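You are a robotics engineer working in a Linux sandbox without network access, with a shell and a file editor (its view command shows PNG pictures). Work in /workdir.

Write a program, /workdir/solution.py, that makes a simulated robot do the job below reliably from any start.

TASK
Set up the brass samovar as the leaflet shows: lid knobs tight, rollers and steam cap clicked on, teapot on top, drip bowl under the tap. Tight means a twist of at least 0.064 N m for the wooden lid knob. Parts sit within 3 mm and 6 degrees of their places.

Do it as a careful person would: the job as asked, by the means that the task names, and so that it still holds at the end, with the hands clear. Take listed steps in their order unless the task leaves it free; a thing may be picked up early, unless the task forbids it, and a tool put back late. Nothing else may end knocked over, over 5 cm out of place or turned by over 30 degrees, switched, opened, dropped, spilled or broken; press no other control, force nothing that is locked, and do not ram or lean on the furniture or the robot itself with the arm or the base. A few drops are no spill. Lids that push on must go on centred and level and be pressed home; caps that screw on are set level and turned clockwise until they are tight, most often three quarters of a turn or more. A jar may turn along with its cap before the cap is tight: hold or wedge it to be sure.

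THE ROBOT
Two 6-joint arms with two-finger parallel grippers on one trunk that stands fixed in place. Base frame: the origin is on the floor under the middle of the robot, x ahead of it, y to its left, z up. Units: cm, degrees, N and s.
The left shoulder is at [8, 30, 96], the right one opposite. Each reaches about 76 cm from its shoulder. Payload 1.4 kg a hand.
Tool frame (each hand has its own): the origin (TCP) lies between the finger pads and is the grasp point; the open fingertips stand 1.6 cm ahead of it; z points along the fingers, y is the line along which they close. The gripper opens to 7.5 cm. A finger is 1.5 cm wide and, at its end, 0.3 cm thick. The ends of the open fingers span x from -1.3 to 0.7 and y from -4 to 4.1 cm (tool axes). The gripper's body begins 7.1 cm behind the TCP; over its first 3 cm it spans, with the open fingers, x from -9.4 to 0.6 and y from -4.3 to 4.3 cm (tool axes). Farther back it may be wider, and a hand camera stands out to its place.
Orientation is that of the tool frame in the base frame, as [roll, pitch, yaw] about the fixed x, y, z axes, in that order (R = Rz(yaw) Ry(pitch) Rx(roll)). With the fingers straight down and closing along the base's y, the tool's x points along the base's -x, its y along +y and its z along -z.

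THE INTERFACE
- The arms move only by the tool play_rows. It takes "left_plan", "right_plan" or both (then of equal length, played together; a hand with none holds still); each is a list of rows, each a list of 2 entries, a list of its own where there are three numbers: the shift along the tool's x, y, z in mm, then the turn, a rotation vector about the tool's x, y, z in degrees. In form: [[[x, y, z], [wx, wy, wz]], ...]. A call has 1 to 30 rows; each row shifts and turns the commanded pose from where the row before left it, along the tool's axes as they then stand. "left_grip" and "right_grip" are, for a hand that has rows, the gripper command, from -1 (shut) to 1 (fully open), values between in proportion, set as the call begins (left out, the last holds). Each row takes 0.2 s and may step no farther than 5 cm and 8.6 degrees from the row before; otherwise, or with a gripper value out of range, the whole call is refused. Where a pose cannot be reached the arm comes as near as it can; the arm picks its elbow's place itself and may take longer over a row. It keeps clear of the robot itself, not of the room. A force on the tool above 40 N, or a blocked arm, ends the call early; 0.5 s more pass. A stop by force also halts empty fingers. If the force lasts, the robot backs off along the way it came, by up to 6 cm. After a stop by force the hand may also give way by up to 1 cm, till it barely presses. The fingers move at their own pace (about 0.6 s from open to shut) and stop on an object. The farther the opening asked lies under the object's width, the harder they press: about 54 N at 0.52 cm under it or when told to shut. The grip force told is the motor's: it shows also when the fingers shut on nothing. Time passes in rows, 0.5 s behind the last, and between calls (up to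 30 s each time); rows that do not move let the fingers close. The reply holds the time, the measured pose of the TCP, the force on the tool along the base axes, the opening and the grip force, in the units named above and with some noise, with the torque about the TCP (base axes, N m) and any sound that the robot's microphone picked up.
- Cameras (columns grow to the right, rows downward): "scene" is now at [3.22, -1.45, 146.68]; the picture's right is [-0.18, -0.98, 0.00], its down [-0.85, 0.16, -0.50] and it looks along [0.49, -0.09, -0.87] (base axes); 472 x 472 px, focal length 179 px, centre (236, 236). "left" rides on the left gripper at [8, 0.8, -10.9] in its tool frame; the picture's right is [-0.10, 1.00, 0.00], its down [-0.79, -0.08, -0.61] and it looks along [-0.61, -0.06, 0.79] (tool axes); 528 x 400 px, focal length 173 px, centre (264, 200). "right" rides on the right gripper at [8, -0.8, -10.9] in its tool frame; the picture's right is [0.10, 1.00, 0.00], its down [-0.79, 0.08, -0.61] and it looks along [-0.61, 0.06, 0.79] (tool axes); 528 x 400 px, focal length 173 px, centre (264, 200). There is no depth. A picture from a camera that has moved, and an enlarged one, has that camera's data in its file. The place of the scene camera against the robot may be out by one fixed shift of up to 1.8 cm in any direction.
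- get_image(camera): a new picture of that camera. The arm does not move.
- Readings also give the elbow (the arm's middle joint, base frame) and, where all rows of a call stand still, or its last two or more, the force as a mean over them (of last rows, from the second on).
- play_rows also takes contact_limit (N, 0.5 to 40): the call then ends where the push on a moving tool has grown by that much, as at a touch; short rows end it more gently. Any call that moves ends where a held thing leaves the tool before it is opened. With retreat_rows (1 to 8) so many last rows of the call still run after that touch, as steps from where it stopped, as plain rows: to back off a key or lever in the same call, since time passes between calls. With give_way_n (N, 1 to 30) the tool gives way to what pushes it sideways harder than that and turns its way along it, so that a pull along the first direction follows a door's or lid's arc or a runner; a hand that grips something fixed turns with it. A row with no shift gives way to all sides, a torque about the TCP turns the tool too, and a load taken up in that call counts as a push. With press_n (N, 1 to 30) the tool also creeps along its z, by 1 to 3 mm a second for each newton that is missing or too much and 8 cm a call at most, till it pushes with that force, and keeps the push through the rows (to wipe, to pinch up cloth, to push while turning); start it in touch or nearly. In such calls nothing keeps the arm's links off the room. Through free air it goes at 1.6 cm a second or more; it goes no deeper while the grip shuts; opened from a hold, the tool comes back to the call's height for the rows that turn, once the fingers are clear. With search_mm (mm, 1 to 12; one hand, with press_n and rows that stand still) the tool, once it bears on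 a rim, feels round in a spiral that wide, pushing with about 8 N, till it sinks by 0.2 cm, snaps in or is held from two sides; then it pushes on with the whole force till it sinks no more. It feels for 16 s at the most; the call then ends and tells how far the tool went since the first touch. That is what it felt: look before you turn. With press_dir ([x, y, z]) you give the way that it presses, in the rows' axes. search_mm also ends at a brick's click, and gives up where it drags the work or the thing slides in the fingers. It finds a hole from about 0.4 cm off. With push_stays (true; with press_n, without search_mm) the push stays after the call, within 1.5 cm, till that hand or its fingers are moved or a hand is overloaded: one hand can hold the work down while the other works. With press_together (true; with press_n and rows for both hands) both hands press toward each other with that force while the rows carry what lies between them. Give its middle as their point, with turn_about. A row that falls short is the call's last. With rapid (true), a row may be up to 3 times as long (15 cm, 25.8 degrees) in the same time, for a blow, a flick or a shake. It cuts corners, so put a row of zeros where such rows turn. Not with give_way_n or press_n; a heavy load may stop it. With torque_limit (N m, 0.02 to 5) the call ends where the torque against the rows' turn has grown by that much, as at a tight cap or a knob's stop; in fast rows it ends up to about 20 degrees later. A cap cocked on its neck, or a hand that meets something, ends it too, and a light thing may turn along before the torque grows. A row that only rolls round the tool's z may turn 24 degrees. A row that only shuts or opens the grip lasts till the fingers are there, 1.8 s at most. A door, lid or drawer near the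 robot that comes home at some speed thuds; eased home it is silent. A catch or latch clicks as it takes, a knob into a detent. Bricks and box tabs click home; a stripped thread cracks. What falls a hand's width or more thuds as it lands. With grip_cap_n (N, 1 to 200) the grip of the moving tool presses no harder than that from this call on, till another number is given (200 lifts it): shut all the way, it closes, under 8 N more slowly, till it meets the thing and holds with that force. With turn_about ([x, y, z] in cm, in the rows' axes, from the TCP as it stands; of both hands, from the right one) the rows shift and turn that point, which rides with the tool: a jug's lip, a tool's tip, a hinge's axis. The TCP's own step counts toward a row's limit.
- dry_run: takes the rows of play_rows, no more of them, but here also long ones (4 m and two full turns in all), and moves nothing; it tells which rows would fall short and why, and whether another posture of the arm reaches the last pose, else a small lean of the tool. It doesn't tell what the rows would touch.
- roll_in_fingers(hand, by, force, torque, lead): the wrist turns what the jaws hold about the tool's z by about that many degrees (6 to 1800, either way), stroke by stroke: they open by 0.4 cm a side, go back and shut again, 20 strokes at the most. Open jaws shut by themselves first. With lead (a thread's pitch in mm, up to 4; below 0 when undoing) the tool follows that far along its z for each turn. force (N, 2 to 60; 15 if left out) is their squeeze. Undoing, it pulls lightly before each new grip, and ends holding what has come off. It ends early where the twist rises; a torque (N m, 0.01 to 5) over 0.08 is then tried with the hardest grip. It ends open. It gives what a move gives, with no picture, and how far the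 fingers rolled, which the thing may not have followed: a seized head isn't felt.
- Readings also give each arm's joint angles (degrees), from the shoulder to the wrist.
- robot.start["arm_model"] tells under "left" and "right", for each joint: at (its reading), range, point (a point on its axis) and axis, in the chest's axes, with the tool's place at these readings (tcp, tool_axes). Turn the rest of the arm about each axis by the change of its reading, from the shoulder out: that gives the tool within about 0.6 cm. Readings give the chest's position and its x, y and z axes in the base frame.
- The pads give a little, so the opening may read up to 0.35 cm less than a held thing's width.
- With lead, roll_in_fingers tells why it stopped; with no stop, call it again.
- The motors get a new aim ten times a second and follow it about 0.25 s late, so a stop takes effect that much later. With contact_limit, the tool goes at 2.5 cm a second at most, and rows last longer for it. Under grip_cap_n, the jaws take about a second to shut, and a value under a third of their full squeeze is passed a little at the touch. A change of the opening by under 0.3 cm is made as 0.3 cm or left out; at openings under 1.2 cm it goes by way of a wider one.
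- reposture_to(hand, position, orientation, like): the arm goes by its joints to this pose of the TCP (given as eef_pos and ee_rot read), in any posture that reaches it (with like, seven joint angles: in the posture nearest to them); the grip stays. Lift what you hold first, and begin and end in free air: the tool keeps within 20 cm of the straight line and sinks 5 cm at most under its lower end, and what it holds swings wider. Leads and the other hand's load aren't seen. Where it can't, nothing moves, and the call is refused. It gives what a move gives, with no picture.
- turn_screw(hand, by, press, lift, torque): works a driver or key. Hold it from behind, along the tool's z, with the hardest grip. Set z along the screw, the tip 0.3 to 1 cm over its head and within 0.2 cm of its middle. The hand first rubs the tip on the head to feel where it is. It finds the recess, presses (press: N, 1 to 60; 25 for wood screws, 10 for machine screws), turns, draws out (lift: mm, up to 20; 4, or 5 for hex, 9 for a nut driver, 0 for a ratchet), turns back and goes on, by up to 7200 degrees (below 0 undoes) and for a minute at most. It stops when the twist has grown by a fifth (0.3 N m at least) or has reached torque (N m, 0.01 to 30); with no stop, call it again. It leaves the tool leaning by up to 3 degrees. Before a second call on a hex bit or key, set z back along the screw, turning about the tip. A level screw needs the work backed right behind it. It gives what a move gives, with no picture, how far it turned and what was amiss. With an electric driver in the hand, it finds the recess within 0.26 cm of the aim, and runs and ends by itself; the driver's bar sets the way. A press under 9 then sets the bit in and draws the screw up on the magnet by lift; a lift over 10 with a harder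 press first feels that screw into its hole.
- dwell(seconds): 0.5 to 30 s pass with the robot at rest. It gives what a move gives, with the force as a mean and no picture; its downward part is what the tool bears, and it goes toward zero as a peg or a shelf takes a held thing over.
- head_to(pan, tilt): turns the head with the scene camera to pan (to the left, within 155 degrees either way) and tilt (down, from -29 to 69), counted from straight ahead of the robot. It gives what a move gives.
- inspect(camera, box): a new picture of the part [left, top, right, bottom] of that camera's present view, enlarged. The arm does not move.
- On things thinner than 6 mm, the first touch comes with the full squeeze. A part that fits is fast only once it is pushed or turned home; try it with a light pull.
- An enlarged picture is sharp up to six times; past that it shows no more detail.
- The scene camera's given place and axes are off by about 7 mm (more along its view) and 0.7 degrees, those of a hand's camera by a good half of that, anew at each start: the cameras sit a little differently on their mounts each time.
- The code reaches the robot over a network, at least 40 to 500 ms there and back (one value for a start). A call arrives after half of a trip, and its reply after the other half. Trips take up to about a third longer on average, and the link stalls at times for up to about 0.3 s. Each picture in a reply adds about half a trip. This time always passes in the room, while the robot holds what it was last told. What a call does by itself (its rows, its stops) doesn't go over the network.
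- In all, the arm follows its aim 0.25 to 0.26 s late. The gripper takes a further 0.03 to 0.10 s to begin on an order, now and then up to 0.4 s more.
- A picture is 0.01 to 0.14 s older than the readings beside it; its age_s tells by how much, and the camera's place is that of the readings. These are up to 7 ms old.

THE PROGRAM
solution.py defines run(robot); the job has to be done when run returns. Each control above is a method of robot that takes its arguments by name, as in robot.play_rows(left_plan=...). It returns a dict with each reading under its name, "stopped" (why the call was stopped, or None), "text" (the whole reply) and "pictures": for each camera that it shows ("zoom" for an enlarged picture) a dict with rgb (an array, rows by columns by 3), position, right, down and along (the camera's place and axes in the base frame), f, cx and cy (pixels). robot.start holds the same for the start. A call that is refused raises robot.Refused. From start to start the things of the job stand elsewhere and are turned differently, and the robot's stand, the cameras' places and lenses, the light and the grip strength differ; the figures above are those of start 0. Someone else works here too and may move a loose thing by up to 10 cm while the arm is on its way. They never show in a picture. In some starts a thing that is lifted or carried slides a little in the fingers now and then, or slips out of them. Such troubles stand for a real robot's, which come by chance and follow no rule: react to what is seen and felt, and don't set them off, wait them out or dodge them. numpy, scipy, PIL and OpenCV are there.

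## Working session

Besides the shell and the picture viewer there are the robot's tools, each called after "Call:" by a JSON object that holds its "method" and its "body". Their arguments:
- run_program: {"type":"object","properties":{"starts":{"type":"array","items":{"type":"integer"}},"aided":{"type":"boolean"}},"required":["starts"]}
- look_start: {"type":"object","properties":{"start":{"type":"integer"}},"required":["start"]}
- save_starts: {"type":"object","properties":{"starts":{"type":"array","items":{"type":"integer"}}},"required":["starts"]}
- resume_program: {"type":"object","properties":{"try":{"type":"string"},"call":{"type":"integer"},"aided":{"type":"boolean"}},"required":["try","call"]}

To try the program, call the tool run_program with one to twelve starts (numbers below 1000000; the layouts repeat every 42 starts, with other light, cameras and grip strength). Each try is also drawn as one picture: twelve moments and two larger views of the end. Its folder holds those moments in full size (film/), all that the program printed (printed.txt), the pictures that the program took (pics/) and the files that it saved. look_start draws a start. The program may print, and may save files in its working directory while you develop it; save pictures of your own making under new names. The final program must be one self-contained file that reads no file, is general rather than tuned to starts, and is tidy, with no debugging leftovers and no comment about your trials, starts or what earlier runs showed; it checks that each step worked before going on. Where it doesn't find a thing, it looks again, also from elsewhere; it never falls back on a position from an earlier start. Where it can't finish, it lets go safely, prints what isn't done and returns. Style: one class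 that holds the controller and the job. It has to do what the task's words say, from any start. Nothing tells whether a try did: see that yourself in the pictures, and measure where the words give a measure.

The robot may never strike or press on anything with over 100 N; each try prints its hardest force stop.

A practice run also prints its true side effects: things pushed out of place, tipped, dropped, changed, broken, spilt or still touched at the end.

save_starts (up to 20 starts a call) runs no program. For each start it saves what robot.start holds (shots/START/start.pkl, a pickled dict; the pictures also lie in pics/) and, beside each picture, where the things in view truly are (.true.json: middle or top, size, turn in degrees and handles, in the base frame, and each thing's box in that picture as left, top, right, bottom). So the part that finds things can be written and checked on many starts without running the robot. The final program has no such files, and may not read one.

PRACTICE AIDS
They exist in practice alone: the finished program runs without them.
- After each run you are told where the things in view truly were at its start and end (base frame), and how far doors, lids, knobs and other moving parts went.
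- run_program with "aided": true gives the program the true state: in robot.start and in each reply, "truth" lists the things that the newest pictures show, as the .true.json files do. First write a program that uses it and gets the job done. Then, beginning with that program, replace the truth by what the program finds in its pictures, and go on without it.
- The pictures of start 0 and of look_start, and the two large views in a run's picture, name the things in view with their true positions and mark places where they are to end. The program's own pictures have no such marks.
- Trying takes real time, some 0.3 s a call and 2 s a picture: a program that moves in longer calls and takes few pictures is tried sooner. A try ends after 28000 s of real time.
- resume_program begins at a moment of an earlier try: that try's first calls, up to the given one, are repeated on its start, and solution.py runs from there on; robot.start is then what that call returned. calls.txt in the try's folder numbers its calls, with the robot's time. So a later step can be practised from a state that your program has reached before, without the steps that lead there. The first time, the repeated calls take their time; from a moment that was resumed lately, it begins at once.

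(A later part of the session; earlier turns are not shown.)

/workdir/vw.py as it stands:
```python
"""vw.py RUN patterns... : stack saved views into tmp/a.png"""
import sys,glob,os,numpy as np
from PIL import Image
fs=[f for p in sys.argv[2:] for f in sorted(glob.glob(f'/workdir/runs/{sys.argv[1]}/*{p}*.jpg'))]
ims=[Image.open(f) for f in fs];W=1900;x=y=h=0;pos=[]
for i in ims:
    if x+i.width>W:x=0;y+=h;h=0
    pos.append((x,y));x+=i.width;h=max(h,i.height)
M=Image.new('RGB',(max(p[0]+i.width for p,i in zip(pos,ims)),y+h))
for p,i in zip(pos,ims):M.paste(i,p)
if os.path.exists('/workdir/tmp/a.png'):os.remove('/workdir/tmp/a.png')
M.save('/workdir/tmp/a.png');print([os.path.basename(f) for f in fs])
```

View /workdir/tmp/a.png

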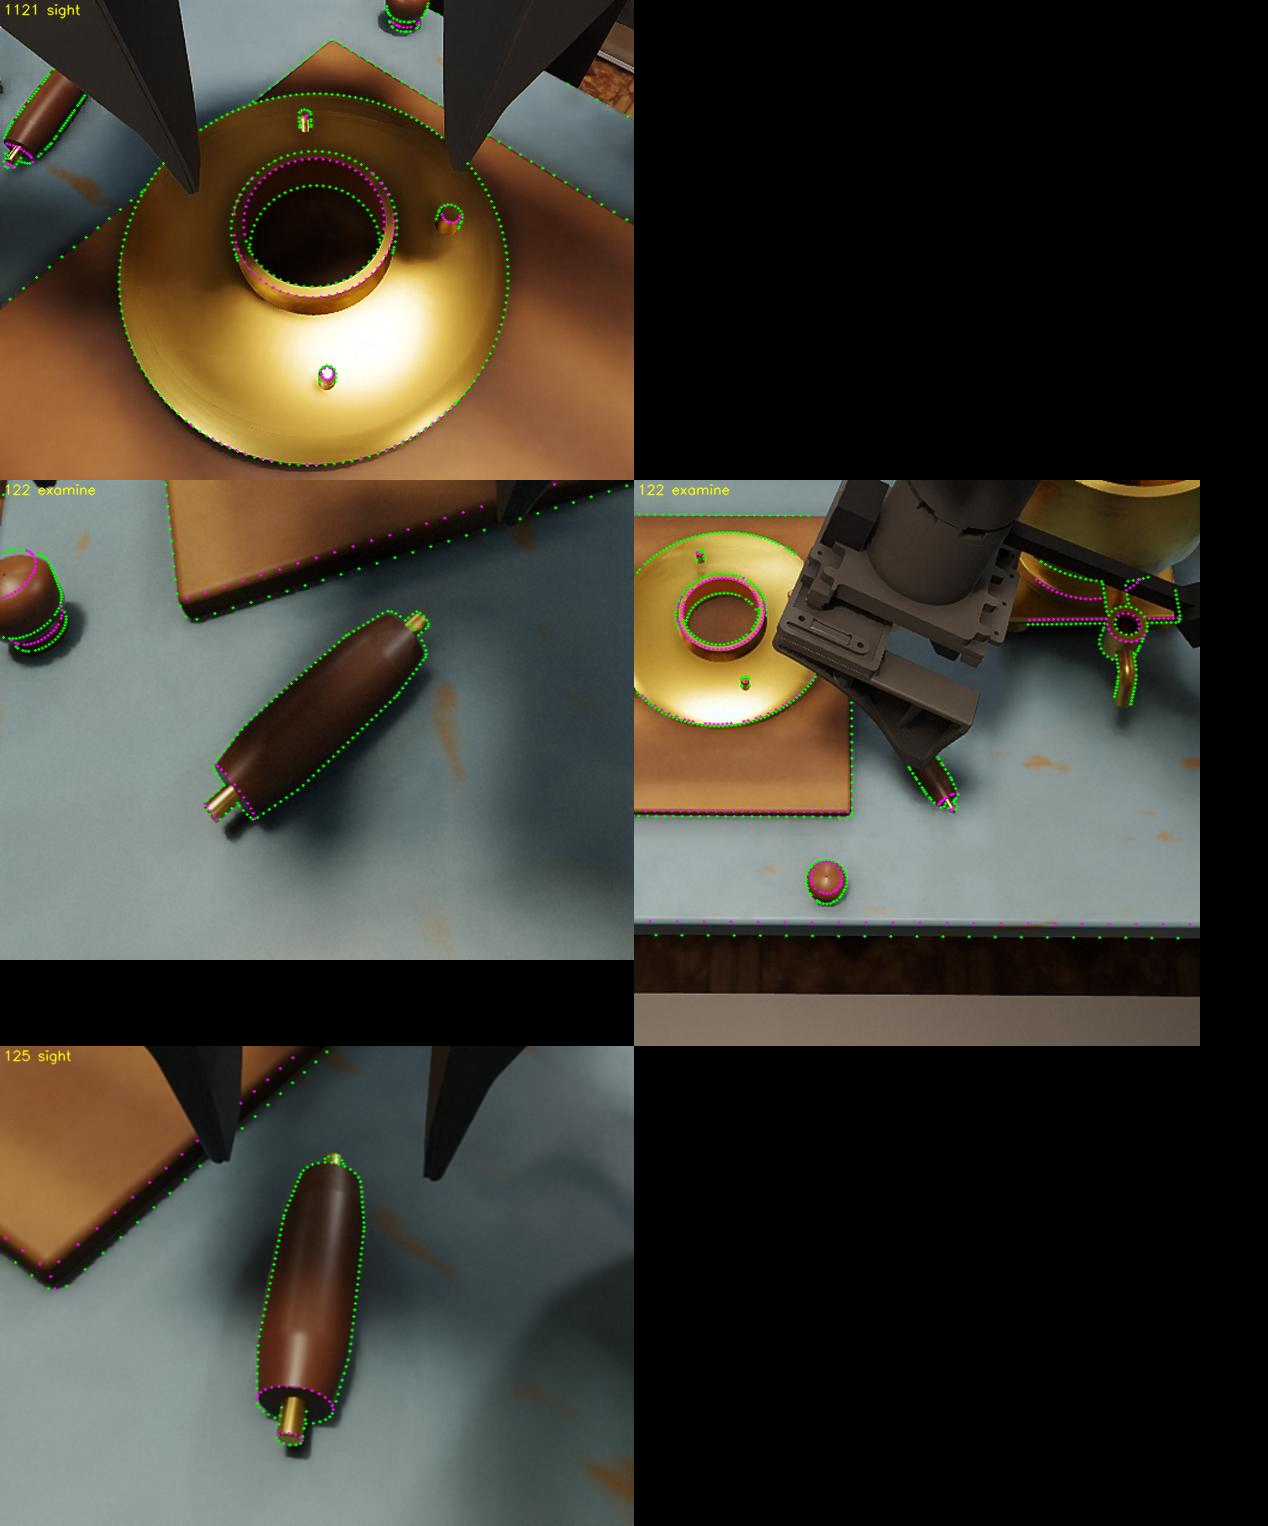

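```bash
cd /workdir; w(){ awk -v a=$2 -v b=$3 '{n=($1=="CK"||$1=="Trouble")?$2+0:$1+0} n>=a&&n<=b' runs/$1/log.txt | cut -c1-230; }; echo ==10; w 042_start10 340 560; echo ...; w 042_start10 1340 1806
```

```text
==10
  341 sits lid knob True [0.61, 0.62, 0.87] [0.02 0.03 0.25] tilt 1.7 turn 0.0 true [ 0.14  4.63 19.1 ] y77 t0 err [0.  0.  0.1]
  373 lid turn -5.8 true [-0.1   0.06 17.8 ] y-97 t0 err [0. 0. 0.]
  391 HEARD thud [np.float64(0.5), np.float64(0.0)]
  392 tighten turned 525 fast False
Trouble 392: something has fallen.
  401 samovar moved [-1.82 -0.67  8.48] err [ 0.9   0.69 -0.35]
  407 lid turn -31.7 true [ 0.04  0.08 17.8 ] y-115 t0 err [-0.  0. -0.]
  409 sits ring lid True [0.61, 0.64] [-0.01  0.09 -0.04] tilt 0.2 turn -31.7 true [ 0.04  0.08 17.8 ] y-115 t0 err [-0.  0. -0.]
  421 turned home ring lid from -31.7
  424 lid turn -10.4 true [-0.09 -0.1  17.8 ] y-94 t0 err [ 0.   0.1 -0. ]
  426 sits ring lid True [0.62, 0.61] [-0.05 -0.05 -0.06] tilt 0.1 turn -10.4 true [-0.09 -0.1  17.8 ] y-94 t0 err [ 0.   0.1 -0. ]
  437 turned home ring lid from -10.4
  442 sits ring lid True [0.63, 0.65] [ 0.03  0.09 -0.05] tilt 0.1 turn -0.6 true [ 0.04  0.08 17.8 ] y-84 t0 err [ 0.  0. -0.]
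CK 443 ring lid t=854 cpu=105
  446 sits handle roller False [0.6, 0.22] [ 1.27  0.01 -1.03] tilt 9.8 turn 0.0 true [-0.12 -9.37 15.  ] y-83 t1 err [ 1.4 18.6 -1. ]
  454 sits handle roller False [0.05, 0.14] [ 1.19 -0.12 -1.1 ] tilt 9.2 turn 0.0 true [-0.12 -9.37 15.  ] y-83 t1 err [ 1.3 18.5 -1.1]
Trouble 454: the left roller does not sit right.
  468 examine failed at [57.   1.1 86.8]
Trouble 468: the handle roller is not where it seemed.
  487 loose: teapot(46,-54,t1) crown(44,-33,t0) bowl(58,-40,t2) lid(38,-22,t28) cap(57,-23,t2) knob(44,36,t0) cap(49,-26,t96) roller(66,27,t93)
  491 pick handle roller left tilt 18 grip 1.7 1.15 at [67. 27. 75.] t 91
  497 sight 0.70 moved [ 0.37 -0.04 -0.06] 5 err [ 0.3 -0.3 -0.1]
  511 hold 0.66 w1.6 [-0.2  -0.05  0.29] [0.3 5.2 0.4]
  518 put down planned [42.5 10.1 75.5] t 91
  522 pick handle roller left tilt 24 grip 1.7 1.15 at [42. 10. 76.] t 91
  539 watch [0.69, 0.7] [-0.62  0.31  1.84] d 0.39 tilt 1.2 4 err [-0.  -0.  -0.1]
  539 present left roller left tilt 37 in hand [ 0.02 -0.01 -0.17]
  558 bed True [-0.06 -0.04 -0.08] tilt 0.8
...
  1343 pick teapot lid right tilt 51 grip 1.42 1.1 at [ 38. -22.  76.] t 28
  1361 present teapot lid right tilt 46 in hand [-0.07  0.    0.19]
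  1368 bed False [ 0.25  0.18 -0.15] tilt 2.7
  1382 bed False [ 0.3   0.08 -0.05] tilt 1.7
  1397 bed True [ 0.05  0.04 -0.04] tilt 1.5
  1404 sits teapot lid True [0.67, 0.2, 0.59] [ 0.07  0.01 -0.1 ] tilt 0.6 turn 0.0 true [ 0.12 -0.03 30.5 ] y74 t0 err [-0.   0.1  0. ]
CK 1405 teapot lid t=2621 cpu=300
  1409 sits teapot True [0.54, 0.48, 0.56] [0.13 0.05 0.12] tilt 0.4 turn -1.0 true [ 0.22 -0.04 26.5 ] y-83 t0 err [-0.1  0.2  0.1]
  1416 centred teapot True [0.18 0.02 0.02] turn -0.5 true [ 0.22 -0.04 26.5 ] y-83 t0 err [ 0.   0.2 -0. ]
CK 1417 teapot t=2643 cpu=302
  1421 pick drip bowl right tilt 22 grip 5.8 1.1 at [ 58. -40.  77.] t 1
  1441 watch [0.84, 0.55] [-5.3  -0.26  1.61] d 0.28 tilt 8.2 5 err [-0.   0.1 -0. ]
  1442 present drip bowl right tilt 29 in hand [ 0.06  0.02 -0.07]
  1454 bed True [-0.04  0.07  0.07] tilt 0.4
  1461 sits drip bowl True [0.62, 0.74, 0.0] [-0.13  0.02  0.03] tilt 0.4 turn 0.0 true [-13.06   0.08   1.5 ] y174 t0 err [ 0. -0.  0.]
  1469 centred drip bowl False [-0.21  0.01 -0.  ] turn 0.0 true [-13.06   0.08   1.5 ] y174 t0 err [-0. -0. -0.]
Trouble 1469: the drip bowl does not sit right.
  1480 sits tap key True [0.5, 0.53] [0.05 0.01 0.02] tilt 0.9 turn -1.6 true [-9.75 -0.03 10.6 ] y96 t0 err [0.  0.  0.1]
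CK 1481 tap key t=2776 cpu=321
  1486 sits ring lid True [0.54, 0.67] [0.13 0.03 0.04] tilt 0.3 turn -0.6 true [ 0.13  0.07 17.8 ] y-84 t0 err [-0.  -0.1  0.1]
CK 1487 ring lid t=2782 cpu=323
  1490 sits teapot True [0.0, 0.56] [0.06 0.1  0.06] tilt 0.5 turn -0.5 true [ 0.22 -0.04 26.5 ] y-83 t0 err [-0.1  0.3  0.1]
  1494 centred teapot True [ 0.19  0.01 -0.08] turn -0.2 true [ 0.22 -0.04 26.5 ] y-83 t0 err [-0.   0.2 -0. ]
CK 1495 teapot t=2792 cpu=324
  1500 sits teapot lid True [0.65, 0.67] [-0.02  0.01  0.01] tilt 0.3 turn 0.0 true [ 0.12 -0.03 30.5 ] y74 t0 err [-0.   0.   0.1]
CK 1501 teapot lid t=2802 cpu=325
  1505 pick drip bowl right tilt 30 grip 5.8 1.1 at [ 44. -10.  76.] t 0
  1525 watch [0.73, 0.54] [-5.03 -0.61  1.96] d 0.25 tilt 2.0 2 err [ 0.1 -0.  -0. ]
  1526 present drip bowl right tilt 30 in hand [ 0.06  0.07 -0.23]
  1541 bed True [-0.07 -0.08 -0.  ] tilt 0.4
  1548 sits drip bowl True [0.7, 0.8, 0.0] [-0.09 -0.08  0.01] tilt 0.2 turn 0.0 true [-12.98  -0.03   1.5 ] y-176 t0 err [-0. -0.  0.]
  1556 centred drip bowl False [-0.19 -0.06 -0.  ] turn 0.0 true [-12.98  -0.03   1.5 ] y-176 t0 err [-0.1 -0.  -0. ]
Trouble 1556: the drip bowl does not sit right.
  1567 sits tap key True [0.52, 0.55] [0.02 0.03 0.06] tilt 1.2 turn -1.7 true [-9.75 -0.03 10.6 ] y96 t0 err [0.  0.  0.1]
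CK 1568 tap key t=2939 cpu=346
  1573 sits ring lid True [0.58, 0.67] [0.14 0.03 0.03] tilt 0.1 turn -0.7 true [ 0.13  0.07 17.8 ] y-84 t0 err [ 0.  -0.1  0. ]
CK 1574 ring lid t=2944 cpu=348
  1577 sits teapot True [0.0, 0.52] [ 0.17  0.03 -0.04] tilt 0.8 turn -0.0 true [ 0.22 -0.04 26.5 ] y-83 t0 err [ 0.   0.2 -0. ]
  1581 centred teapot False [ 0.24  0.03 -0.06] turn -0.7 true [ 0.22 -0.04 26.5 ] y-83 t0 err [ 0.1  0.2 -0. ]
Trouble 1581: the teapot does not sit right.
  1590 pick teapot lid right tilt 53 grip 1.42 1.1 at [ 57.  -8. 105.] t 0
  1611 put down easy [42.9  9.6 76.5] t 1
  1615 pick teapot right tilt 50 grip 5.1 1.1 at [ 57.  -8. 101.] t 1
  1632 present teapot right tilt 50 in hand [ 0.33 -0.01 -0.13]
  1645 bed True [ 0.04 -0.01 -0.  ] tilt 1.3
  1652 sits teapot True [0.55, 0.57, 0.62] [ 0.16  0.07 -0.01] tilt 0.6 turn -0.0 true [ 0.32 -0.05 26.5 ] y-83 t0 err [-0.1  0.2  0. ]
  1659 centred teapot True [ 0.15 -0.01 -0.07] turn -0.9 true [ 0.32 -0.05 26.5 ] y-83 t0 err [-0.1  0.2 -0. ]
CK 1660 teapot t=3094 cpu=363
  1664 pick teapot lid right tilt 45 grip 1.42 1.1 at [43. 10. 77.] t 0
  1685 present teapot lid right tilt 44 in hand [-0.2 -0.   0.1]
  1702 bed True [ 0.24  0.09 -0.06] tilt 1.7
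  1709 sits teapot lid True [0.68, 0.67, 0.58] [ 0.26  0.09 -0.09] tilt 0.7 turn 0.0 true [ 0.33  0.05 30.5 ] y85 t0 err [0.  0.  0.1]
CK 1710 teapot lid t=3190 cpu=375
  1714 sits teapot True [0.56, 0.46, 0.52] [0.19 0.04 0.06] tilt 0.8 turn -0.5 true [ 0.32 -0.05 26.5 ] y-83 t0 err [-0.1  0.2  0.1]
  1721 centred teapot False [ 0.33  0.03 -0.06] turn -0.8 true [ 0.32 -0.05 26.5 ] y-83 t0 err [ 0.1  0.2 -0. ]
Trouble 1721: the teapot does not sit right.
  1727 examine failed at [ 57.6  -8.2 104.5]
Trouble 1727: no hand finds a place to look from.
  1737 pick teapot right tilt 49 grip 5.1 1.1 at [ 57.  -8. 101.] t 1
  1746 hold 0.34 w5.07 [ 0.06  0.04 -0.09] [ 6.6 -9.6  2.3]
Trouble 1746: no clear way for the right arm.
  1755 hold 0.42 w5.07 [ 0.3   0.03 -0.15] [-7.   4.3 -3.5]
  1764 watch [0.4, 0.37] [0.08 0.05 2.27] d 0.52 tilt 2.9 3 err [-0.   0.2 -0. ]
  1764 present teapot right tilt 45 in hand [ 0.24 -0.01  0.13]
  1769 watch [0.41, 0.38] [ 0.14 -0.32  1.58] d 0.28 tilt 0.6 1 err [-0.1  0.2  0. ]
  1785 bed True [-0.06  0.03  0.12] tilt 0.8
  1792 sits teapot True [0.44, 0.37, 0.49] [-0.04  0.03  0.13] tilt 0.7 turn -1.3 true [ 0.22 -0.04 26.5 ] y-83 t0 err [-0.1  0.2  0.2]
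  1799 centred teapot True [ 0.13 -0.01 -0.05] turn -0.3 true [ 0.22 -0.04 26.5 ] y-83 t0 err [-0.   0.2 -0. ]
CK 1800 teapot t=3348 cpu=398
  1800 examine failed at [ 57.6  -8.2 104.5]
Trouble 1800: no hand finds a place to look from.
  1805 examine failed at [ 57.6  -8.2 104.5]
Trouble 1805: no hand finds a place to look from.
```

```bash
cd /workdir; cat lg.py | head -30; python3 lg.py 042_start10 373 392 | cut -c1-220; grep -n "" runs/042_start10/screw.txt | sed -n 1,14p | cut -c1-200; ls runs/042_start10/*.jpg | awk -F/ '{print $3}' | awk '{n=substr($1,2,4)+0} n>=335&&n<=470' | tr '\n' ' '
```

```text
"""lg.py RUN from to : joint log"""
import sys,pickle,numpy as np
np.set_printoptions(precision=2,suppress=True,linewidth=200,floatmode='fixed',sign=' ')
L=pickle.load(open(f'/workdir/runs/{sys.argv[1]}/log.pk','rb'));pc={}
for l in L:
    h=l['h']
    if int(sys.argv[2])<=l['n']<=int(sys.argv[3]): print(l['n'],h[0],'dr',l['r']-l['r0'],'c-r',l['c']-l['r'],'dc',l['c']-pc.get(h,l['c']),'raw-r',l['raw']-l['r'],'p',round(l['push'],1))
    pc[h]=l['c']
374 l dr [16.86 -0.28 -0.30  0.69 76.99 54.90] c-r [ 0.24  1.28 -0.16  0.06  0.53  0.36] dc [17.08  1.13 -0.27  0.98 77.40 55.19] raw-r [ 0.04  0.01  0.01  0.00  0.01 -0.00] p 0.0
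375 l dr [-0.13  0.03 -0.08 -0.19 -0.31 -0.10] c-r [ 0.13 -0.11 -0.25  0.25  0.36  0.14] dc [-0.24 -1.35 -0.16  0.00 -0.48 -0.32] raw-r [-0.03 -0.02 -0.02 -0.01  0.02 -0.00] p 0.0
376 l dr [-16.72   0.38   0.07  -0.64 -76.96 -54.60] c-r [-0.26  1.50 -1.45  1.96 -0.38 -0.68] dc [-17.11   1.99  -1.13   1.06 -77.70 -55.43] raw-r [-0.01 -0.01  0.02  0.03 -0.02 -0.00] p 0.5
377 l dr [ 0.08  0.19 -0.88  0.84 -0.00  0.12] c-r [-0.08 -0.26  0.56 -0.78  0.06 -0.07] dc [ 0.26 -1.57  1.12 -1.89  0.43  0.73] raw-r [ 0.01  0.01  0.00 -0.01 -0.01 -0.02] p 0.0
378 l dr [16.72 -0.07 -0.69  1.30 76.98 54.37] c-r [ 0.37  0.96  0.97 -0.89  0.73  0.52] dc [17.17  1.16 -0.27  1.19 77.65 54.96] raw-r [-0.01 -0.02 -0.01 -0.01  0.01  0.01] p 0.0
379 l dr [-0.17 -0.02  0.01  0.21 -0.37  0.01] c-r [ 0.17 -0.06 -0.34 -0.15  0.42  0.03] dc [-0.37 -1.04 -1.30  0.95 -0.68 -0.47] raw-r [ 0.06 -0.01 -0.03 -0.02 -0.02 -0.00] p 0.0
380 l dr [-16.64   0.49   0.18  -1.02 -76.84 -54.91] c-r [-0.25  0.87 -0.14  0.73 -0.14 -0.30] dc [-17.05   1.43   0.38  -0.14 -77.40 -55.24] raw-r [ 0.00 -0.00 -0.00 -0.00  0.02  0.00] p 0.5
381 l dr [-0.01  0.08 -1.00  0.91  0.02  0.02] c-r [ 0.01 -0.16  0.68 -0.84  0.03  0.02] dc [ 0.25 -0.95 -0.19 -0.67  0.19  0.35] raw-r [ 0.01  0.02 -0.00 -0.01  0.00 -0.02] p 0.0
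385 l dr [16.71 -1.44  2.90 -1.52 76.92 54.81] c-r [ 0.38  1.40 -0.30  0.08  1.01  0.62] dc [17.08  0.11  1.92 -0.60 77.90 55.41] raw-r [ 0.00 -0.04 -0.00  0.01 -0.02 -0.02] p 0.0
386 l dr [-0.08 -0.05  0.09 -0.30 -0.43 -0.12] c-r [ 0.08 -0.03 -0.42  0.37  0.48  0.17] dc [-0.38 -1.47 -0.02 -0.01 -0.96 -0.58] raw-r [-0.02  0.01  0.01  0.01  0.01 -0.00] p 0.0
387 l dr [-16.63   1.03  -0.97  -0.07 -76.28 -54.40] c-r [-0.23  0.93 -0.39  1.25 -0.35 -0.57] dc [-16.94   1.99  -0.95   0.81 -77.11 -55.14] raw-r [ 0.01 -0.02 -0.02 -0.02 -0.01  0.00] p 0.5
388 l dr [-0.01  0.06 -0.64  0.77 -0.07 -0.21] c-r [ 0.01 -0.14  0.31 -0.71  0.12  0.25] dc [ 0.22 -1.01  0.06 -1.19  0.41  0.62] raw-r [ 0.03  0.02  0.02  0.00 -0.03  0.01] p 0.0
389 l dr [16.93 -0.39  0.30  0.09 76.96 54.71] c-r [ 0.31  0.86  0.70 -0.21  0.85  0.66] dc [ 17.23   0.61   0.69   0.59  77.69  55.11] raw-r [-0.01  0.02  0.01  0.01  0.00  0.00] p 0.0
390 l dr [-0.18 -0.06  0.13 -0.28 -0.08 -0.00] c-r [ 0.18 -0.01 -0.46  0.34  0.14  0.05] dc [-0.31 -0.94 -1.03  0.27 -0.80 -0.61] raw-r [-0.03 -0.02 -0.02 -0.01 -0.01  0.01] p 0.0
392 l dr [-16.09   0.46   0.38  -0.90 -77.70 -54.49] c-r [-0.09  0.12 -0.19  0.21 -0.01 -0.11] dc [-16.36   0.59   0.65  -1.03 -77.84 -54.65] raw-r [-0.03  0.02  0.00 -0.01 -0.01  0.00] p 0.0
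1:346 w6.90 [-41.46 -48.81  14.06] az -63 Mz 0.01 T0 true [ 0.14  4.63 19.1 ] y77 t0 [58.2  -8.62]
2:348 w3.12 [ 0.22 -0.03  4.88] az -35 Mz -0.08 T0 true [ 0.14  4.63 19.1 ] y77 t0 [58.2  -8.62]
3:350 w3.12 [ 0.1  -0.06  4.44] az -35 Mz -0.03 T0 true [ 0.14  4.63 19.1 ] y77 t0 [58.2  -8.62]
4:351 w3.12 [-0.1  -0.12  1.82] az -35 Mz -0.01 T0 true [ 0.14  4.63 19.1 ] y77 t0 [58.2  -8.62]
5:352 w3.12 [-0.07 -0.15  1.8 ] az   5 Mz -0.04 T0 true [ 0.14  4.63 19.1 ] y77 t0 [58.2  -8.62]
6:353 w2.03 [-0.12 -0.06  1.79] az   5 Mz -0.01 T0 true [ 0.14  4.63 19.1 ] y77 t0 [58.2  -8.62]
7:354 w2.03 [0.16 0.13 1.7 ] az -70 Mz 0.04 T0 true [ 0.24  4.63 19.1 ] y3 t0 e[58.2  -8.62]
8:355 w3.12 [0.13 0.03 1.82] az -70 Mz -0.03 T75 true [ 0.24  4.63 19.1 ] y3 t0 e[58.2  -8.62]
9:356 w3.12 [ 0.03 -0.07  1.76] az   5 Mz -0.06 T75 true [ 0.24  4.63 19.1 ] y3 t0 e[58.2  -8.62]
10:357 w2.07 [ 0.03 -0.02  1.82] az   5 Mz -0.02 T75 true [ 0.14  4.63 19.1 ] y3 t0 e[58.2  -8.62]
11:358 w2.07 [0.19 0.06 1.64] az -69 Mz 0.05 T75 true [ 0.14  4.63 19.1 ] y-69 t0[58.2  -8.62]
12:359 w3.16 [0.13 0.03 1.95] az -70 Mz 0.01 T150 true [ 0.14  4.63 19.1 ] y-69 t0[58.2  -8.62]
13:363 w3.16 [ 0.13 -0.03  1.83] az   5 Mz -0.03 T150 true [ 0.14  4.63 19.1 ] y-69 t0[58.2  -8.62]
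14:364 w2.03 [ 0.12 -0.06  1.89] az   5 Mz -0.03 T150 true [ 0.14  4.73 19.1 ] y-69 t0[58.2  -8.62]
v0341_sits.jpg v0393_trouble.jpg v0409_sits.jpg v0426_sits.jpg v0442_sits.jpg v0446_sits.jpg v0454_sits.jpg v0455_trouble.jpg v0469_trouble.jpg 
```

```bash
cd /workdir; grep -n "" runs/042_start10/screw.txt | sed -n 15,45p | cut -c1-200; sed -n 380,396p runs/042_start10/calls.txt; python3 vw.py 042_start10 0341_ 0393_ 0446_
```

```text
15:365 w2.03 [0.24 0.16 1.64] az -69 Mz 0.07 T150 true [ 0.42  4.67 19.1 ] y-140 t[58.2  -8.56]
16:366 w3.16 [0.26 0.13 1.78] az -69 Mz 0.02 T225 true [ 0.42  4.67 19.1 ] y-140 t[58.2  -8.56]
17:367 w3.16 [ 0.05 -0.06  1.82] az   5 Mz -0.02 T225 true [ 0.42  4.67 19.1 ] y-140 t[58.2  -8.56]
18:368 w2.03 [ 0.09 -0.05  1.84] az   5 Mz 0.02 T225 true [ 0.42  4.67 19.1 ] y-140 t[58.2  -8.56]
19:369 w2.03 [0.23 0.15 1.74] az -69 Mz 0.03 T225 true [ 0.42  4.67 19.1 ] y147 t0[58.2  -8.56]
20:370 w3.16 [0.18 0.18 1.71] az -70 Mz -0.03 T300 true [ 0.42  4.67 19.1 ] y147 t0[58.2  -8.56]
21:374 w3.16 [0.04 0.05 1.94] az   5 Mz -0.07 T300 true [ 0.42  4.67 19.1 ] y147 t0[58.2  -8.56]
22:375 w2.03 [0.16 0.05 1.98] az   5 Mz 0.01 T300 true [ 0.42  4.67 19.1 ] y148 t0[58.2  -8.56]
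23:376 w2.03 [ 0.06 -0.    1.85] az -70 Mz 0.0 T300 true [ 0.32  4.67 19.1 ] y75 t0 [58.2  -8.56]
24:377 w3.12 [ 0.03 -0.09  2.05] az -70 Mz 0.01 T375 true [ 0.32  4.67 19.1 ] y73 t0 [58.2  -8.56]
25:378 w3.12 [ 0.12 -0.01  2.11] az   5 Mz -0.04 T375 true [ 0.32  4.67 19.1 ] y73 t0 [58.2  -8.56]
26:379 w2.03 [0.14 0.09 2.03] az   5 Mz -0.01 T375 true [ 0.32  4.67 19.1 ] y74 t0 [58.2  -8.56]
27:380 w2.03 [ 0.07 -0.03  1.86] az -70 Mz 0.02 T375 true [ 0.32  4.67 19.  ] y3 t0 e[58.2  -8.56]
28:381 w3.12 [ 0.12 -0.04  2.24] az -70 Mz 0.01 T450 true [ 0.32  4.67 19.  ] y3 t0 e[58.2  -8.56]
29:385 w3.12 [0.1  0.11 1.92] az   5 Mz -0.04 T450 true [ 0.32  4.67 19.  ] y2 t0 e[58.2  -8.56]
30:386 w2.03 [0.16 0.03 1.95] az   4 Mz -0.04 T450 true [ 0.32  4.67 19.  ] y3 t0 e[58.2  -8.56]
31:387 w2.03 [ 0.19 -0.02  1.79] az -70 Mz 0.05 T450 true [ 0.32  4.67 19.  ] y-69 t0[58.2  -8.56]
32:388 w3.12 [ 0.17 -0.    1.98] az -70 Mz 0.03 T525 true [ 0.32  4.67 19.  ] y-69 t0[58.2  -8.56]
33:389 w3.12 [ 0.17 -0.16  1.98] az   5 Mz -0.08 T525 true [ 0.32  4.67 19.  ] y-69 t0[58.2  -8.56]
34:390 w2.03 [ 0.3  -0.05  2.02] az   5 Mz 0.06 T525 true [ 0.32  4.57 19.  ] y-69 t0[58.2  -8.56]
35:583 w6.86 [-38.94 -48.44  14.11] az -63 Mz 0.03 T525 true [ 0.1   4.71 19.  ] y-110 t[56.37 -9.09]
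36:585 w3.20 [ 0.05 -0.06  6.54] az -40 Mz 0.04 T525 true [ 0.1   4.71 19.  ] y-110 t[56.37 -9.09]
37:587 w3.20 [-0.04 -0.01  2.58] az -40 Mz 0.02 T525 true [ 0.1   4.71 19.  ] y-110 t[56.37 -9.09]
38:588 w3.20 [-0.01  0.21  3.6 ] az -40 Mz 0.04 T525 true [ 0.1   4.71 19.  ] y-110 t[56.37 -9.09]
39:589 w3.20 [-0.07  0.    1.38] az -40 Mz 0.0 T525 true [ 0.1   4.71 19.  ] y-110 t[56.37 -9.09]
40:590 w3.20 [ 0.04 -0.08  1.81] az -10 Mz -0.05 T525 true [ 0.09  4.61 19.  ] y-111 t[56.37 -9.09]
41:591 w2.07 [ 0.07 -0.02  1.8 ] az -10 Mz -0.01 T525 true [ 0.09  4.61 19.  ] y-111 t[56.37 -9.09]
42:592 w2.07 [ 0.09 -0.03  1.68] az -70 Mz 0.03 T525 true [ 0.1   4.71 19.  ] y-172 t[56.37 -9.09]
43:593 w3.16 [ 0.02 -0.03  1.75] az -70 Mz 0.0 T585 true [ 0.1   4.71 19.  ] y-172 t[56.37 -9.09]
44:594 w3.16 [-0.01 -0.02  1.61] az -10 Mz -0.03 T585 true [ 0.1   4.71 19.  ] y-172 t[56.37 -9.09]
45:595 w2.11 [0.03 0.03 1.62] az -10 Mz -0.01 T585 true [ 0.1   4.71 19.  ] y-173 t[56.37 -9.09]
380 741.6 s play_rows
381 743.0 s play_rows
382 743.2 s inspect
383 743.9 s inspect
384 744.3 s inspect
385 750.2 s play_rows
386 752.4 s play_rows
387 756.6 s play_rows
388 758.1 s play_rows
389 763.3 s play_rows
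390 765.5 s play_rows
391 769.7 s play_rows
392 770.7 s reposture_to
393 771.0 s inspect
394 772.2 s reposture_to
395 773.6 s play_rows
396 776.0 s play_rows
['v0341_sits.jpg', 'v0393_trouble.jpg', 'v0446_sits.jpg']
```

View /workdir/tmp/a.png

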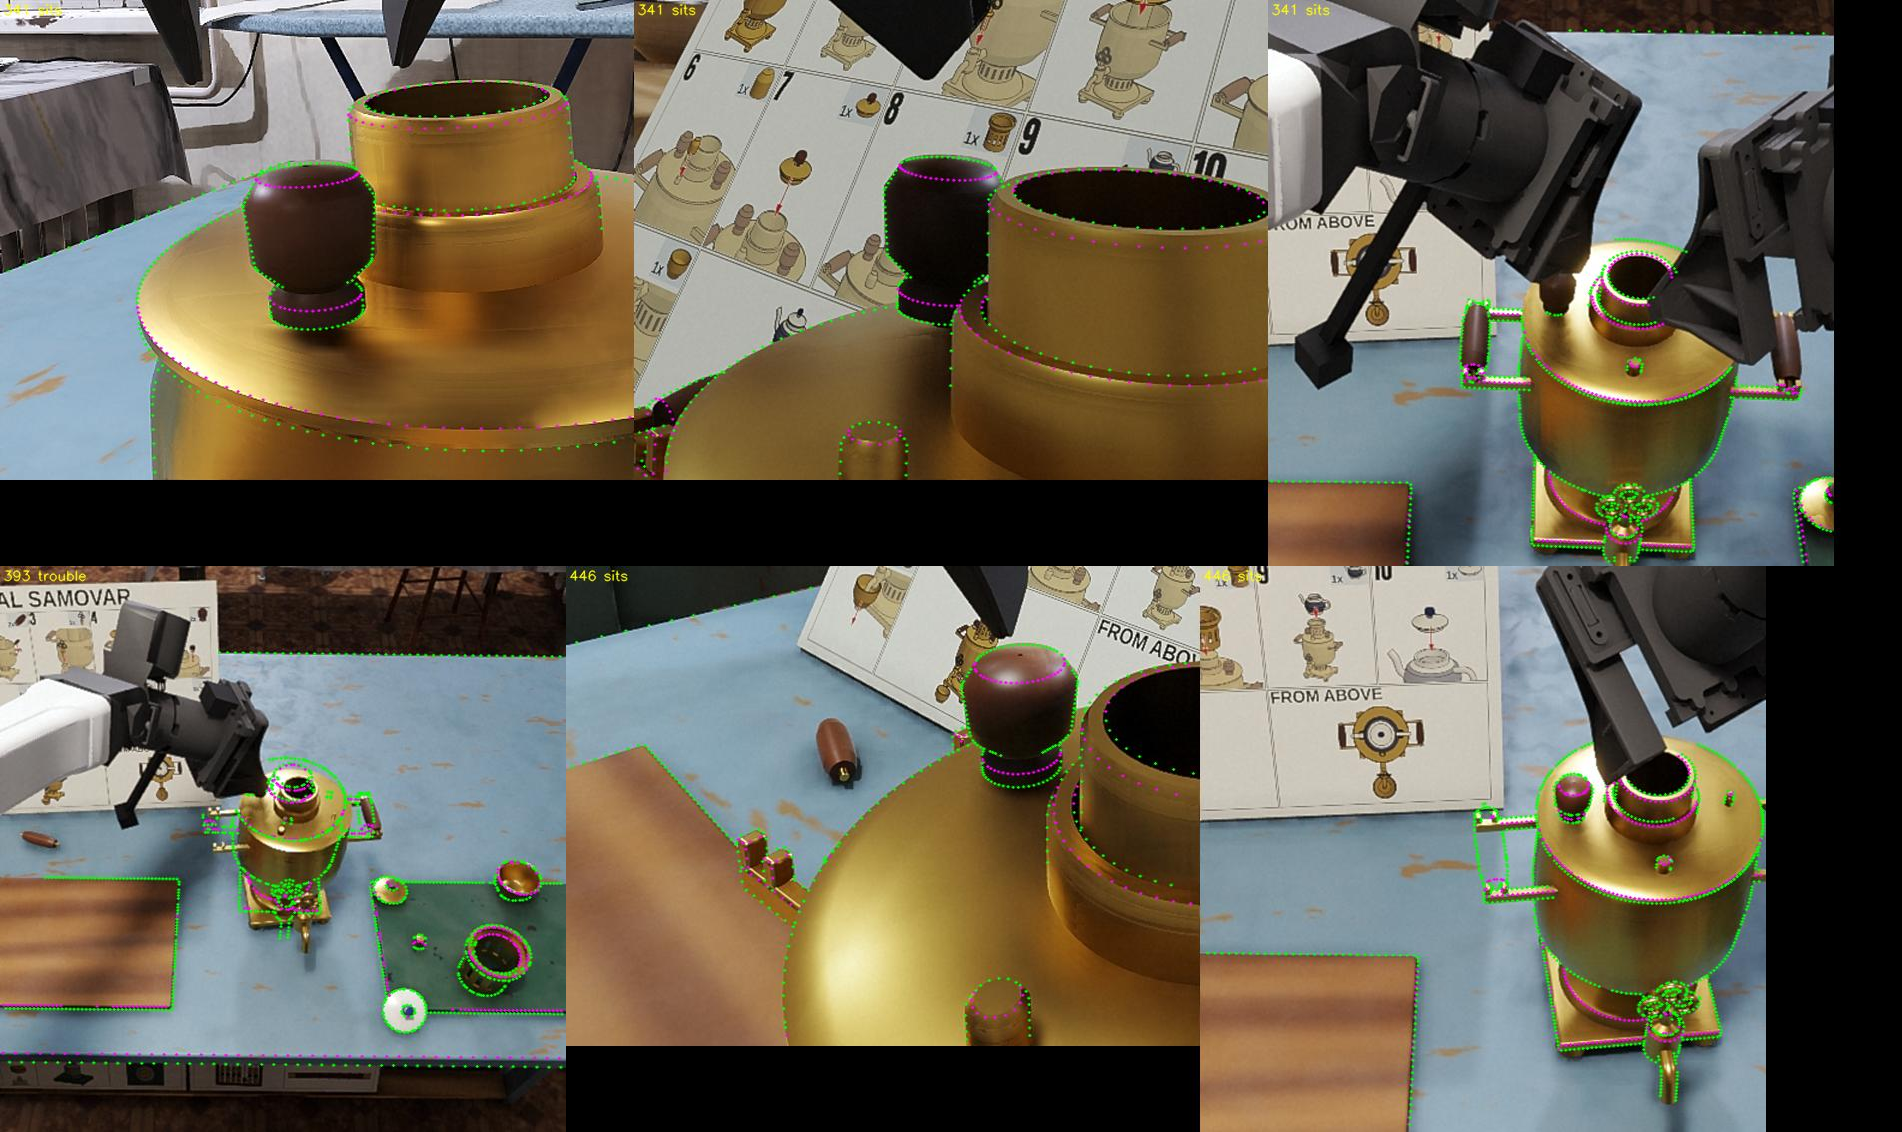

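```bash
cd /workdir; w(){ awk -v a=$2 -v b=$3 '{n=($1=="CK"||$1=="Trouble")?$2+0:$1+0} n>=a&&n<=b' runs/$1/log.txt | cut -c1-230; }; echo ==60; w 042_start60 495 625; python3 lg.py 042_start60 566 574 | cut -c1-220; echo ==12; w 042_start12 0 262 | cut -c1-330
```

```text
==60
  508 stroke 75 turned 1200 drag 0.51
  509 samovar moved [-0.01 -0.25  0.13] err [-1.15  0.04 -0.29]
  511 lid turn -14.9 true [-0.1   0.04 17.8 ] y-104 t0 err [ 0.1 -0.   0. ]
  529 tighten turned 1200 fast False
Trouble 529: stopped in row 3 (left hand): the held thing left the tool; the commanded pose is now the measured one.
  545 lid turn -36.4 true [-0.   -0.06 17.8 ] y-125 t0 err [ 0. -0.  0.]
  547 sits ring lid True [0.57, 0.57] [ 0.05 -0.08 -0.02] tilt 0.2 turn -36.3 true [-0.   -0.06 17.8 ] y-125 t0 err [ 0. -0. -0.]
  559 turned home ring lid from -36.3
  562 lid turn -9.9 true [ 0.1  -0.06 17.8 ] y-99 t0 err [-0. -0. -0.]
  564 sits ring lid True [0.55, 0.62] [ 0.05 -0.1  -0.03] tilt 0.2 turn -10.0 true [ 0.1  -0.06 17.8 ] y-99 t0 err [-0.1 -0.  -0. ]
Trouble 572: stopped in row 10 (right hand): the force on the tool passed its limit at 74 N (the readings are from after the stop); the commanded pose is now the measured one.
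  581 samovar moved [ 0.24  0.2  -2.16] err [-1.2   0.01 -0.52]
  589 sits ring lid True [0.56, 0.61] [-0.05 -0.02 -0.01] tilt 0.4 turn 4.1 true [-0.1  -0.04 17.8 ] y-86 t0 err [0. 0. 0.]
  598 turned home ring lid from 4.1
  603 sits ring lid True [0.58, 0.61] [-0.02  0.07 -0.02] tilt 0.3 turn 0.9 true [-0.1   0.06 17.8 ] y-90 t0 err [ 0.1  0.  -0. ]
CK 604 ring lid t=1171 cpu=143
  609 sits lid knob True [0.49, 0.59] [0.03 0.03 0.03] tilt 3.0 turn 0.0 true [-0.18  4.66 18.9 ] y62 t0 err [0.1 0.  0. ]
567 r dr [-0.23 -0.53  4.99 -4.28 -0.48 -0.11] c-r [-0.14 -1.61  1.57 -1.65 -0.35 -0.63] dc [-0.62 -0.75  5.79 -4.97 -1.39 -1.39] raw-r [ 0.02 -0.02 -0.02 -0.02  0.00  0.02] p 0.0
568 r dr [ 0.29 -0.43  5.58 -5.42  0.24 -0.09] c-r [ 0.05 -1.50  1.46 -1.55  0.30 -0.52] dc [ 0.48 -0.32  5.47 -5.32  0.90  0.02] raw-r [ 0.03  0.01 -0.01 -0.00 -0.04  0.01] p 0.0
569 r dr [-0.30 -0.04  0.32 -0.39 -0.42 -0.09] c-r [-0.13 -1.29  1.10 -1.15 -0.07 -0.33] dc [-0.48  0.16 -0.04  0.01 -0.79  0.10] raw-r [ 0.03 -0.05 -0.03 -0.01 -0.02  0.00] p 0.0
570 r dr [ 0.03 -0.03  0.17 -0.22  0.19  0.02] c-r [-0.02 -0.11  0.40 -0.42 -0.20 -0.01] dc [ 0.15  1.15 -0.52  0.51  0.06  0.34] raw-r [-0.01 -0.02 -0.00  0.01 -0.01 -0.01] p 0.0
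572 r dr [-1.17  0.55 -2.93  2.48 -6.43 -8.91] c-r [-0.04 -0.19 -0.21  0.20  0.13 -0.00] dc [-1.19  0.47 -3.54  3.11 -6.11 -8.91] raw-r [-0.03  0.03  0.03  0.03  0.02  0.00] p 0.0
==12
  32 loose: lid(51,14,t1) teapot(54,-51,t11) crown(45,-34,t0) bowl(56,-36,t1) lid(39,-14,t0) cap(56,-28,t1) roller(40,-68,t84) roller(51,-68,t83) key(63,27,t1) knob(36,33,t0) knob(51,32,t0) cap(48,-26,t0)
  36 examine failed at [ 40.8 -68.9  74.9]
Trouble 36: the handle roller is not where it seemed.
  55 loose: lid(51,14,t1) teapot(54,-51,t11) crown(45,-34,t0) bowl(56,-36,t1) lid(39,-14,t0) cap(56,-28,t1) roller(51,-68,t83) key(63,27,t1) knob(36,33,t0) knob(51,32,t0) cap(48,-26,t0) roller(45,25,t90)
  59 pick handle roller left tilt 28 grip 1.7 1.15 at [45. 25. 76.] t 92
  77 watch [0.59, 0.7] [-0.31  0.13  2.41] d 0.64 tilt 0.5 3 err [-0.  -0.1  0. ]
  77 present left roller left tilt 31 in hand [-0.35  0.01  0.25]
  96 bed True [-0.02  0.04  0.01] tilt 0.6
  104 HEARD snap [np.float64(18.0), np.float64(0.0)]
  112 sits handle roller True [0.7, 0.71, 0.66] [ 0.01 -0.02 -0.01] tilt 0.5 turn 0.0 true [ 0.03  9.39 15.  ] y92 t14 err [-0. -0. -0.]
CK 113 left roller t=170 cpu=50
  120 examine failed at [ 51.2 -68.2  75.2]
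Trouble 120: the handle roller is not where it seemed.
  140 loose: lid(51,14,t1) teapot(54,-51,t11) crown(45,-34,t0) bowl(56,-36,t1) lid(39,-14,t0) cap(56,-28,t1) key(63,27,t1) knob(36,33,t0) knob(51,32,t1) cap(48,-26,t0) roller(40,-68,t80)
  144 examine failed at [ 42.9 -68.8  74.5]
Trouble 144: the handle roller is not where it seemed.
  164 loose: lid(51,14,t1) teapot(54,-51,t11) crown(45,-34,t0) bowl(56,-36,t1) lid(39,-14,t0) cap(56,-28,t1) key(63,27,t1) knob(36,33,t0) knob(51,32,t1) cap(48,-26,t0) roller(40,-68,t83)
  168 examine failed at [ 41.8 -68.6  74.8]
Trouble 168: the handle roller is not where it seemed.
  188 loose: lid(51,14,t1) teapot(54,-51,t11) crown(45,-34,t0) bowl(56,-36,t1) lid(39,-14,t0) cap(56,-28,t1) key(63,27,t1) knob(36,33,t0) knob(51,32,t1) cap(48,-26,t0) roller(51,-68,t81)
  192 examine failed at [ 52.8 -68.8  74.7]
Trouble 192: the handle roller is not where it seemed.
  211 loose: lid(51,14,t1) teapot(54,-51,t11) crown(45,-34,t0) bowl(56,-36,t1) lid(39,-14,t0) cap(56,-28,t1) key(63,27,t1) knob(36,33,t0) knob(51,32,t1) cap(48,-26,t0) roller(50,-68,t83)
  215 examine failed at [ 51.4 -68.8  74.6]
Trouble 215: the handle roller is not where it seemed.
  234 loose: lid(51,14,t1) teapot(54,-51,t11) crown(45,-34,t0) bowl(56,-36,t1) lid(39,-14,t0) cap(56,-28,t1) key(63,27,t1) knob(36,33,t0) knob(51,32,t1) cap(48,-26,t0) roller(40,-68,t84)
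  238 examine failed at [ 40.4 -68.6  74.7]
Trouble 238: the handle roller is not where it seemed.
  257 loose: lid(51,14,t1) teapot(54,-51,t11) crown(45,-34,t0) bowl(56,-36,t1) lid(39,-14,t0) cap(56,-28,t1) key(63,27,t1) knob(36,33,t0) knob(51,32,t1) cap(48,-26,t0)
The samovar is set up.
```

```bash
cd /workdir; w(){ awk -v a=$2 -v b=$3 '{n=($1=="CK"||$1=="Trouble")?$2+0:$1+0} n>=a&&n<=b' runs/$1/log.txt | cut -c1-200; }; echo ==53; w 042_start53 780 1200 | grep -v "sits ring\|samovar moved"; echo ...; w 042_start53 1500 1580
```

```text
==53
  780 sits lid knob True [0.59, 0.62] [-0.01 -0.   -0.01] tilt 0.1 turn 0.0 true [ 2.01  4.23 18.9 ] y133 t0 err [-0. -0.  0.]
  780 tighten turned 1800 fast False
CK 781 left knob t=1318 cpu=180
  784 lid turn -26.1 true [ 0.01  0.06 17.8 ] y-112 t0 err [-0.  0.  0.]
  802 turned home ring lid from -26.1
CK 808 ring lid t=1362 cpu=184
  831 stroke 75 turned 1875 drag 0.46
  834 lid turn -16.2 true [-0.09 -0.03 17.8 ] y-102 t0 err [-0.  0.  0.]
  843 tighten turned 1875 fast False
Trouble 843: stopped in row 3 (left hand): the held thing left the tool; the commanded pose is now the measured one.
  859 lid turn -21.8 true [-0.09 -0.03 17.8 ] y-108 t0 err [-0.  0.  0.]
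  870 turned home ring lid from -21.8
CK 876 ring lid t=1470 cpu=192
  899 stroke 75 turned 1950 drag 0.42
  902 lid turn -14.2 true [-0.09 -0.03 17.8 ] y-100 t0 err [0. 0. 0.]
  914 tighten turned 1950 fast False
Trouble 914: stopped in row 4 (left hand): the held thing left the tool; the commanded pose is now the measured one.
  930 lid turn -31.3 true [ 0.1  -0.14 17.8 ] y-117 t0 err [-0.1  0.1  0. ]
  942 turned home ring lid from -31.3
  958 turned home ring lid from -3.6
CK 964 ring lid t=1604 cpu=202
  969 sits lid knob True [0.7, 0.77] [-0.02  0.02  0.01] tilt 1.5 turn 0.0 true [-0.07  4.58 18.9 ] y160 t0 err [-0.1 -0.   0. ]
  992 stroke 75 turned 2025 drag 0.57
  995 lid turn -14.1 true [-0.   -0.14 17.8 ] y-100 t0 err [-0.   0.1  0. ]
  1007 tighten turned 2025 fast False
Trouble 1007: stopped in row 3 (left hand): the held thing left the tool; the commanded pose is now the measured one.
  1023 lid turn -31.7 true [ 0.1  -0.14 17.8 ] y-118 t0 err [-0.1  0.1  0. ]
  1035 turned home ring lid from -31.8
  1052 turned home ring lid from -3.9
CK 1058 ring lid t=1740 cpu=213
  1063 sits lid knob True [0.69, 0.77] [-0.01  0.02  0.01] tilt 1.4 turn 0.0 true [ 0.03  4.67 18.9 ] y159 t0 err [-0.1  0.   0. ]
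  1084 stroke 75 turned 2100 drag 0.35
  1087 lid turn -12.8 true [-0.   -0.14 17.8 ] y-99 t0 err [-0.   0.1  0. ]
  1096 tighten turned 2100 fast False
Trouble 1096: stopped in row 3 (left hand): the held thing left the tool; the commanded pose is now the measured one.
  1112 lid turn -22.1 true [-0.09  0.07 17.8 ] y-108 t0 err [ 0. -0. -0.]
  1124 turned home ring lid from -22.2
CK 1130 ring lid t=1848 cpu=222
  1157 stroke 75 turned 2175 drag 0.39
  1160 lid turn -10.8 true [ 0.01  0.02 17.8 ] y-98 t0 err [-0.1  0.   0. ]
  1168 tighten turned 2175 fast False
Trouble 1168: stopped in row 5 (left hand): the held thing left the tool; the commanded pose is now the measured one.
  1184 lid turn -27.7 true [ 0.1  -0.08 17.8 ] y-114 t0 err [-0.1  0.   0. ]
  1199 turned home ring lid from -27.5
...
  1506 stroke 60 turned 1260 drag 0.71
  1509 lid turn -29.2 true [ 0.11  0.02 17.8 ] y-116 t0 err [0. 0. 0.]
  1513 lid turn -29.4 true [ 0.11  0.02 17.8 ] y-116 t0 err [-0.   0.   0.1]
  1515 sits lid knob True [0.63, 0.58] [ 0.03  0.01 -0.01] tilt 1.5 turn 0.0 true [-2.11 -3.97 18.9 ] y-65 t0 err [-0.1  0.   0. ]
  1515 tighten turned 1260 fast True
CK 1516 right knob t=2509 cpu=279
  1519 lid turn -29.4 true [ 0.11  0.02 17.8 ] y-116 t0 err [0.  0.  0.1]
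  1521 sits ring lid True [0.57, 0.62] [0.13 0.02 0.02] tilt 0.8 turn -29.4 true [ 0.11  0.02 17.8 ] y-116 t0 err [0. 0. 0.]
  1532 turned home ring lid from -29.4
  1535 lid turn -10.6 true [-0.09 -0.03 17.8 ] y-97 t0 err [ 0. -0.  0.]
  1537 sits ring lid True [0.52, 0.55] [-0.08 -0.06  0.  ] tilt 0.2 turn -10.7 true [-0.09 -0.03 17.8 ] y-97 t0 err [ 0. -0.  0.]
Trouble 1547: stopped in row 2 (right hand): the force on the tool passed its limit at 40 N (the readings are from after the stop); the commanded pose is now the measured one.
  1564 lid turn -7.8 true [-0.09  0.03 17.8 ] y-95 t0 err [-0.  -0.1  0. ]
  1566 sits ring lid True [0.51, 0.64] [-0.08 -0.06 -0.01] tilt 0.2 turn -7.8 true [-0.09  0.03 17.8 ] y-95 t0 err [ 0.  -0.1  0. ]
  1576 turned home ring lid from -7.8
```

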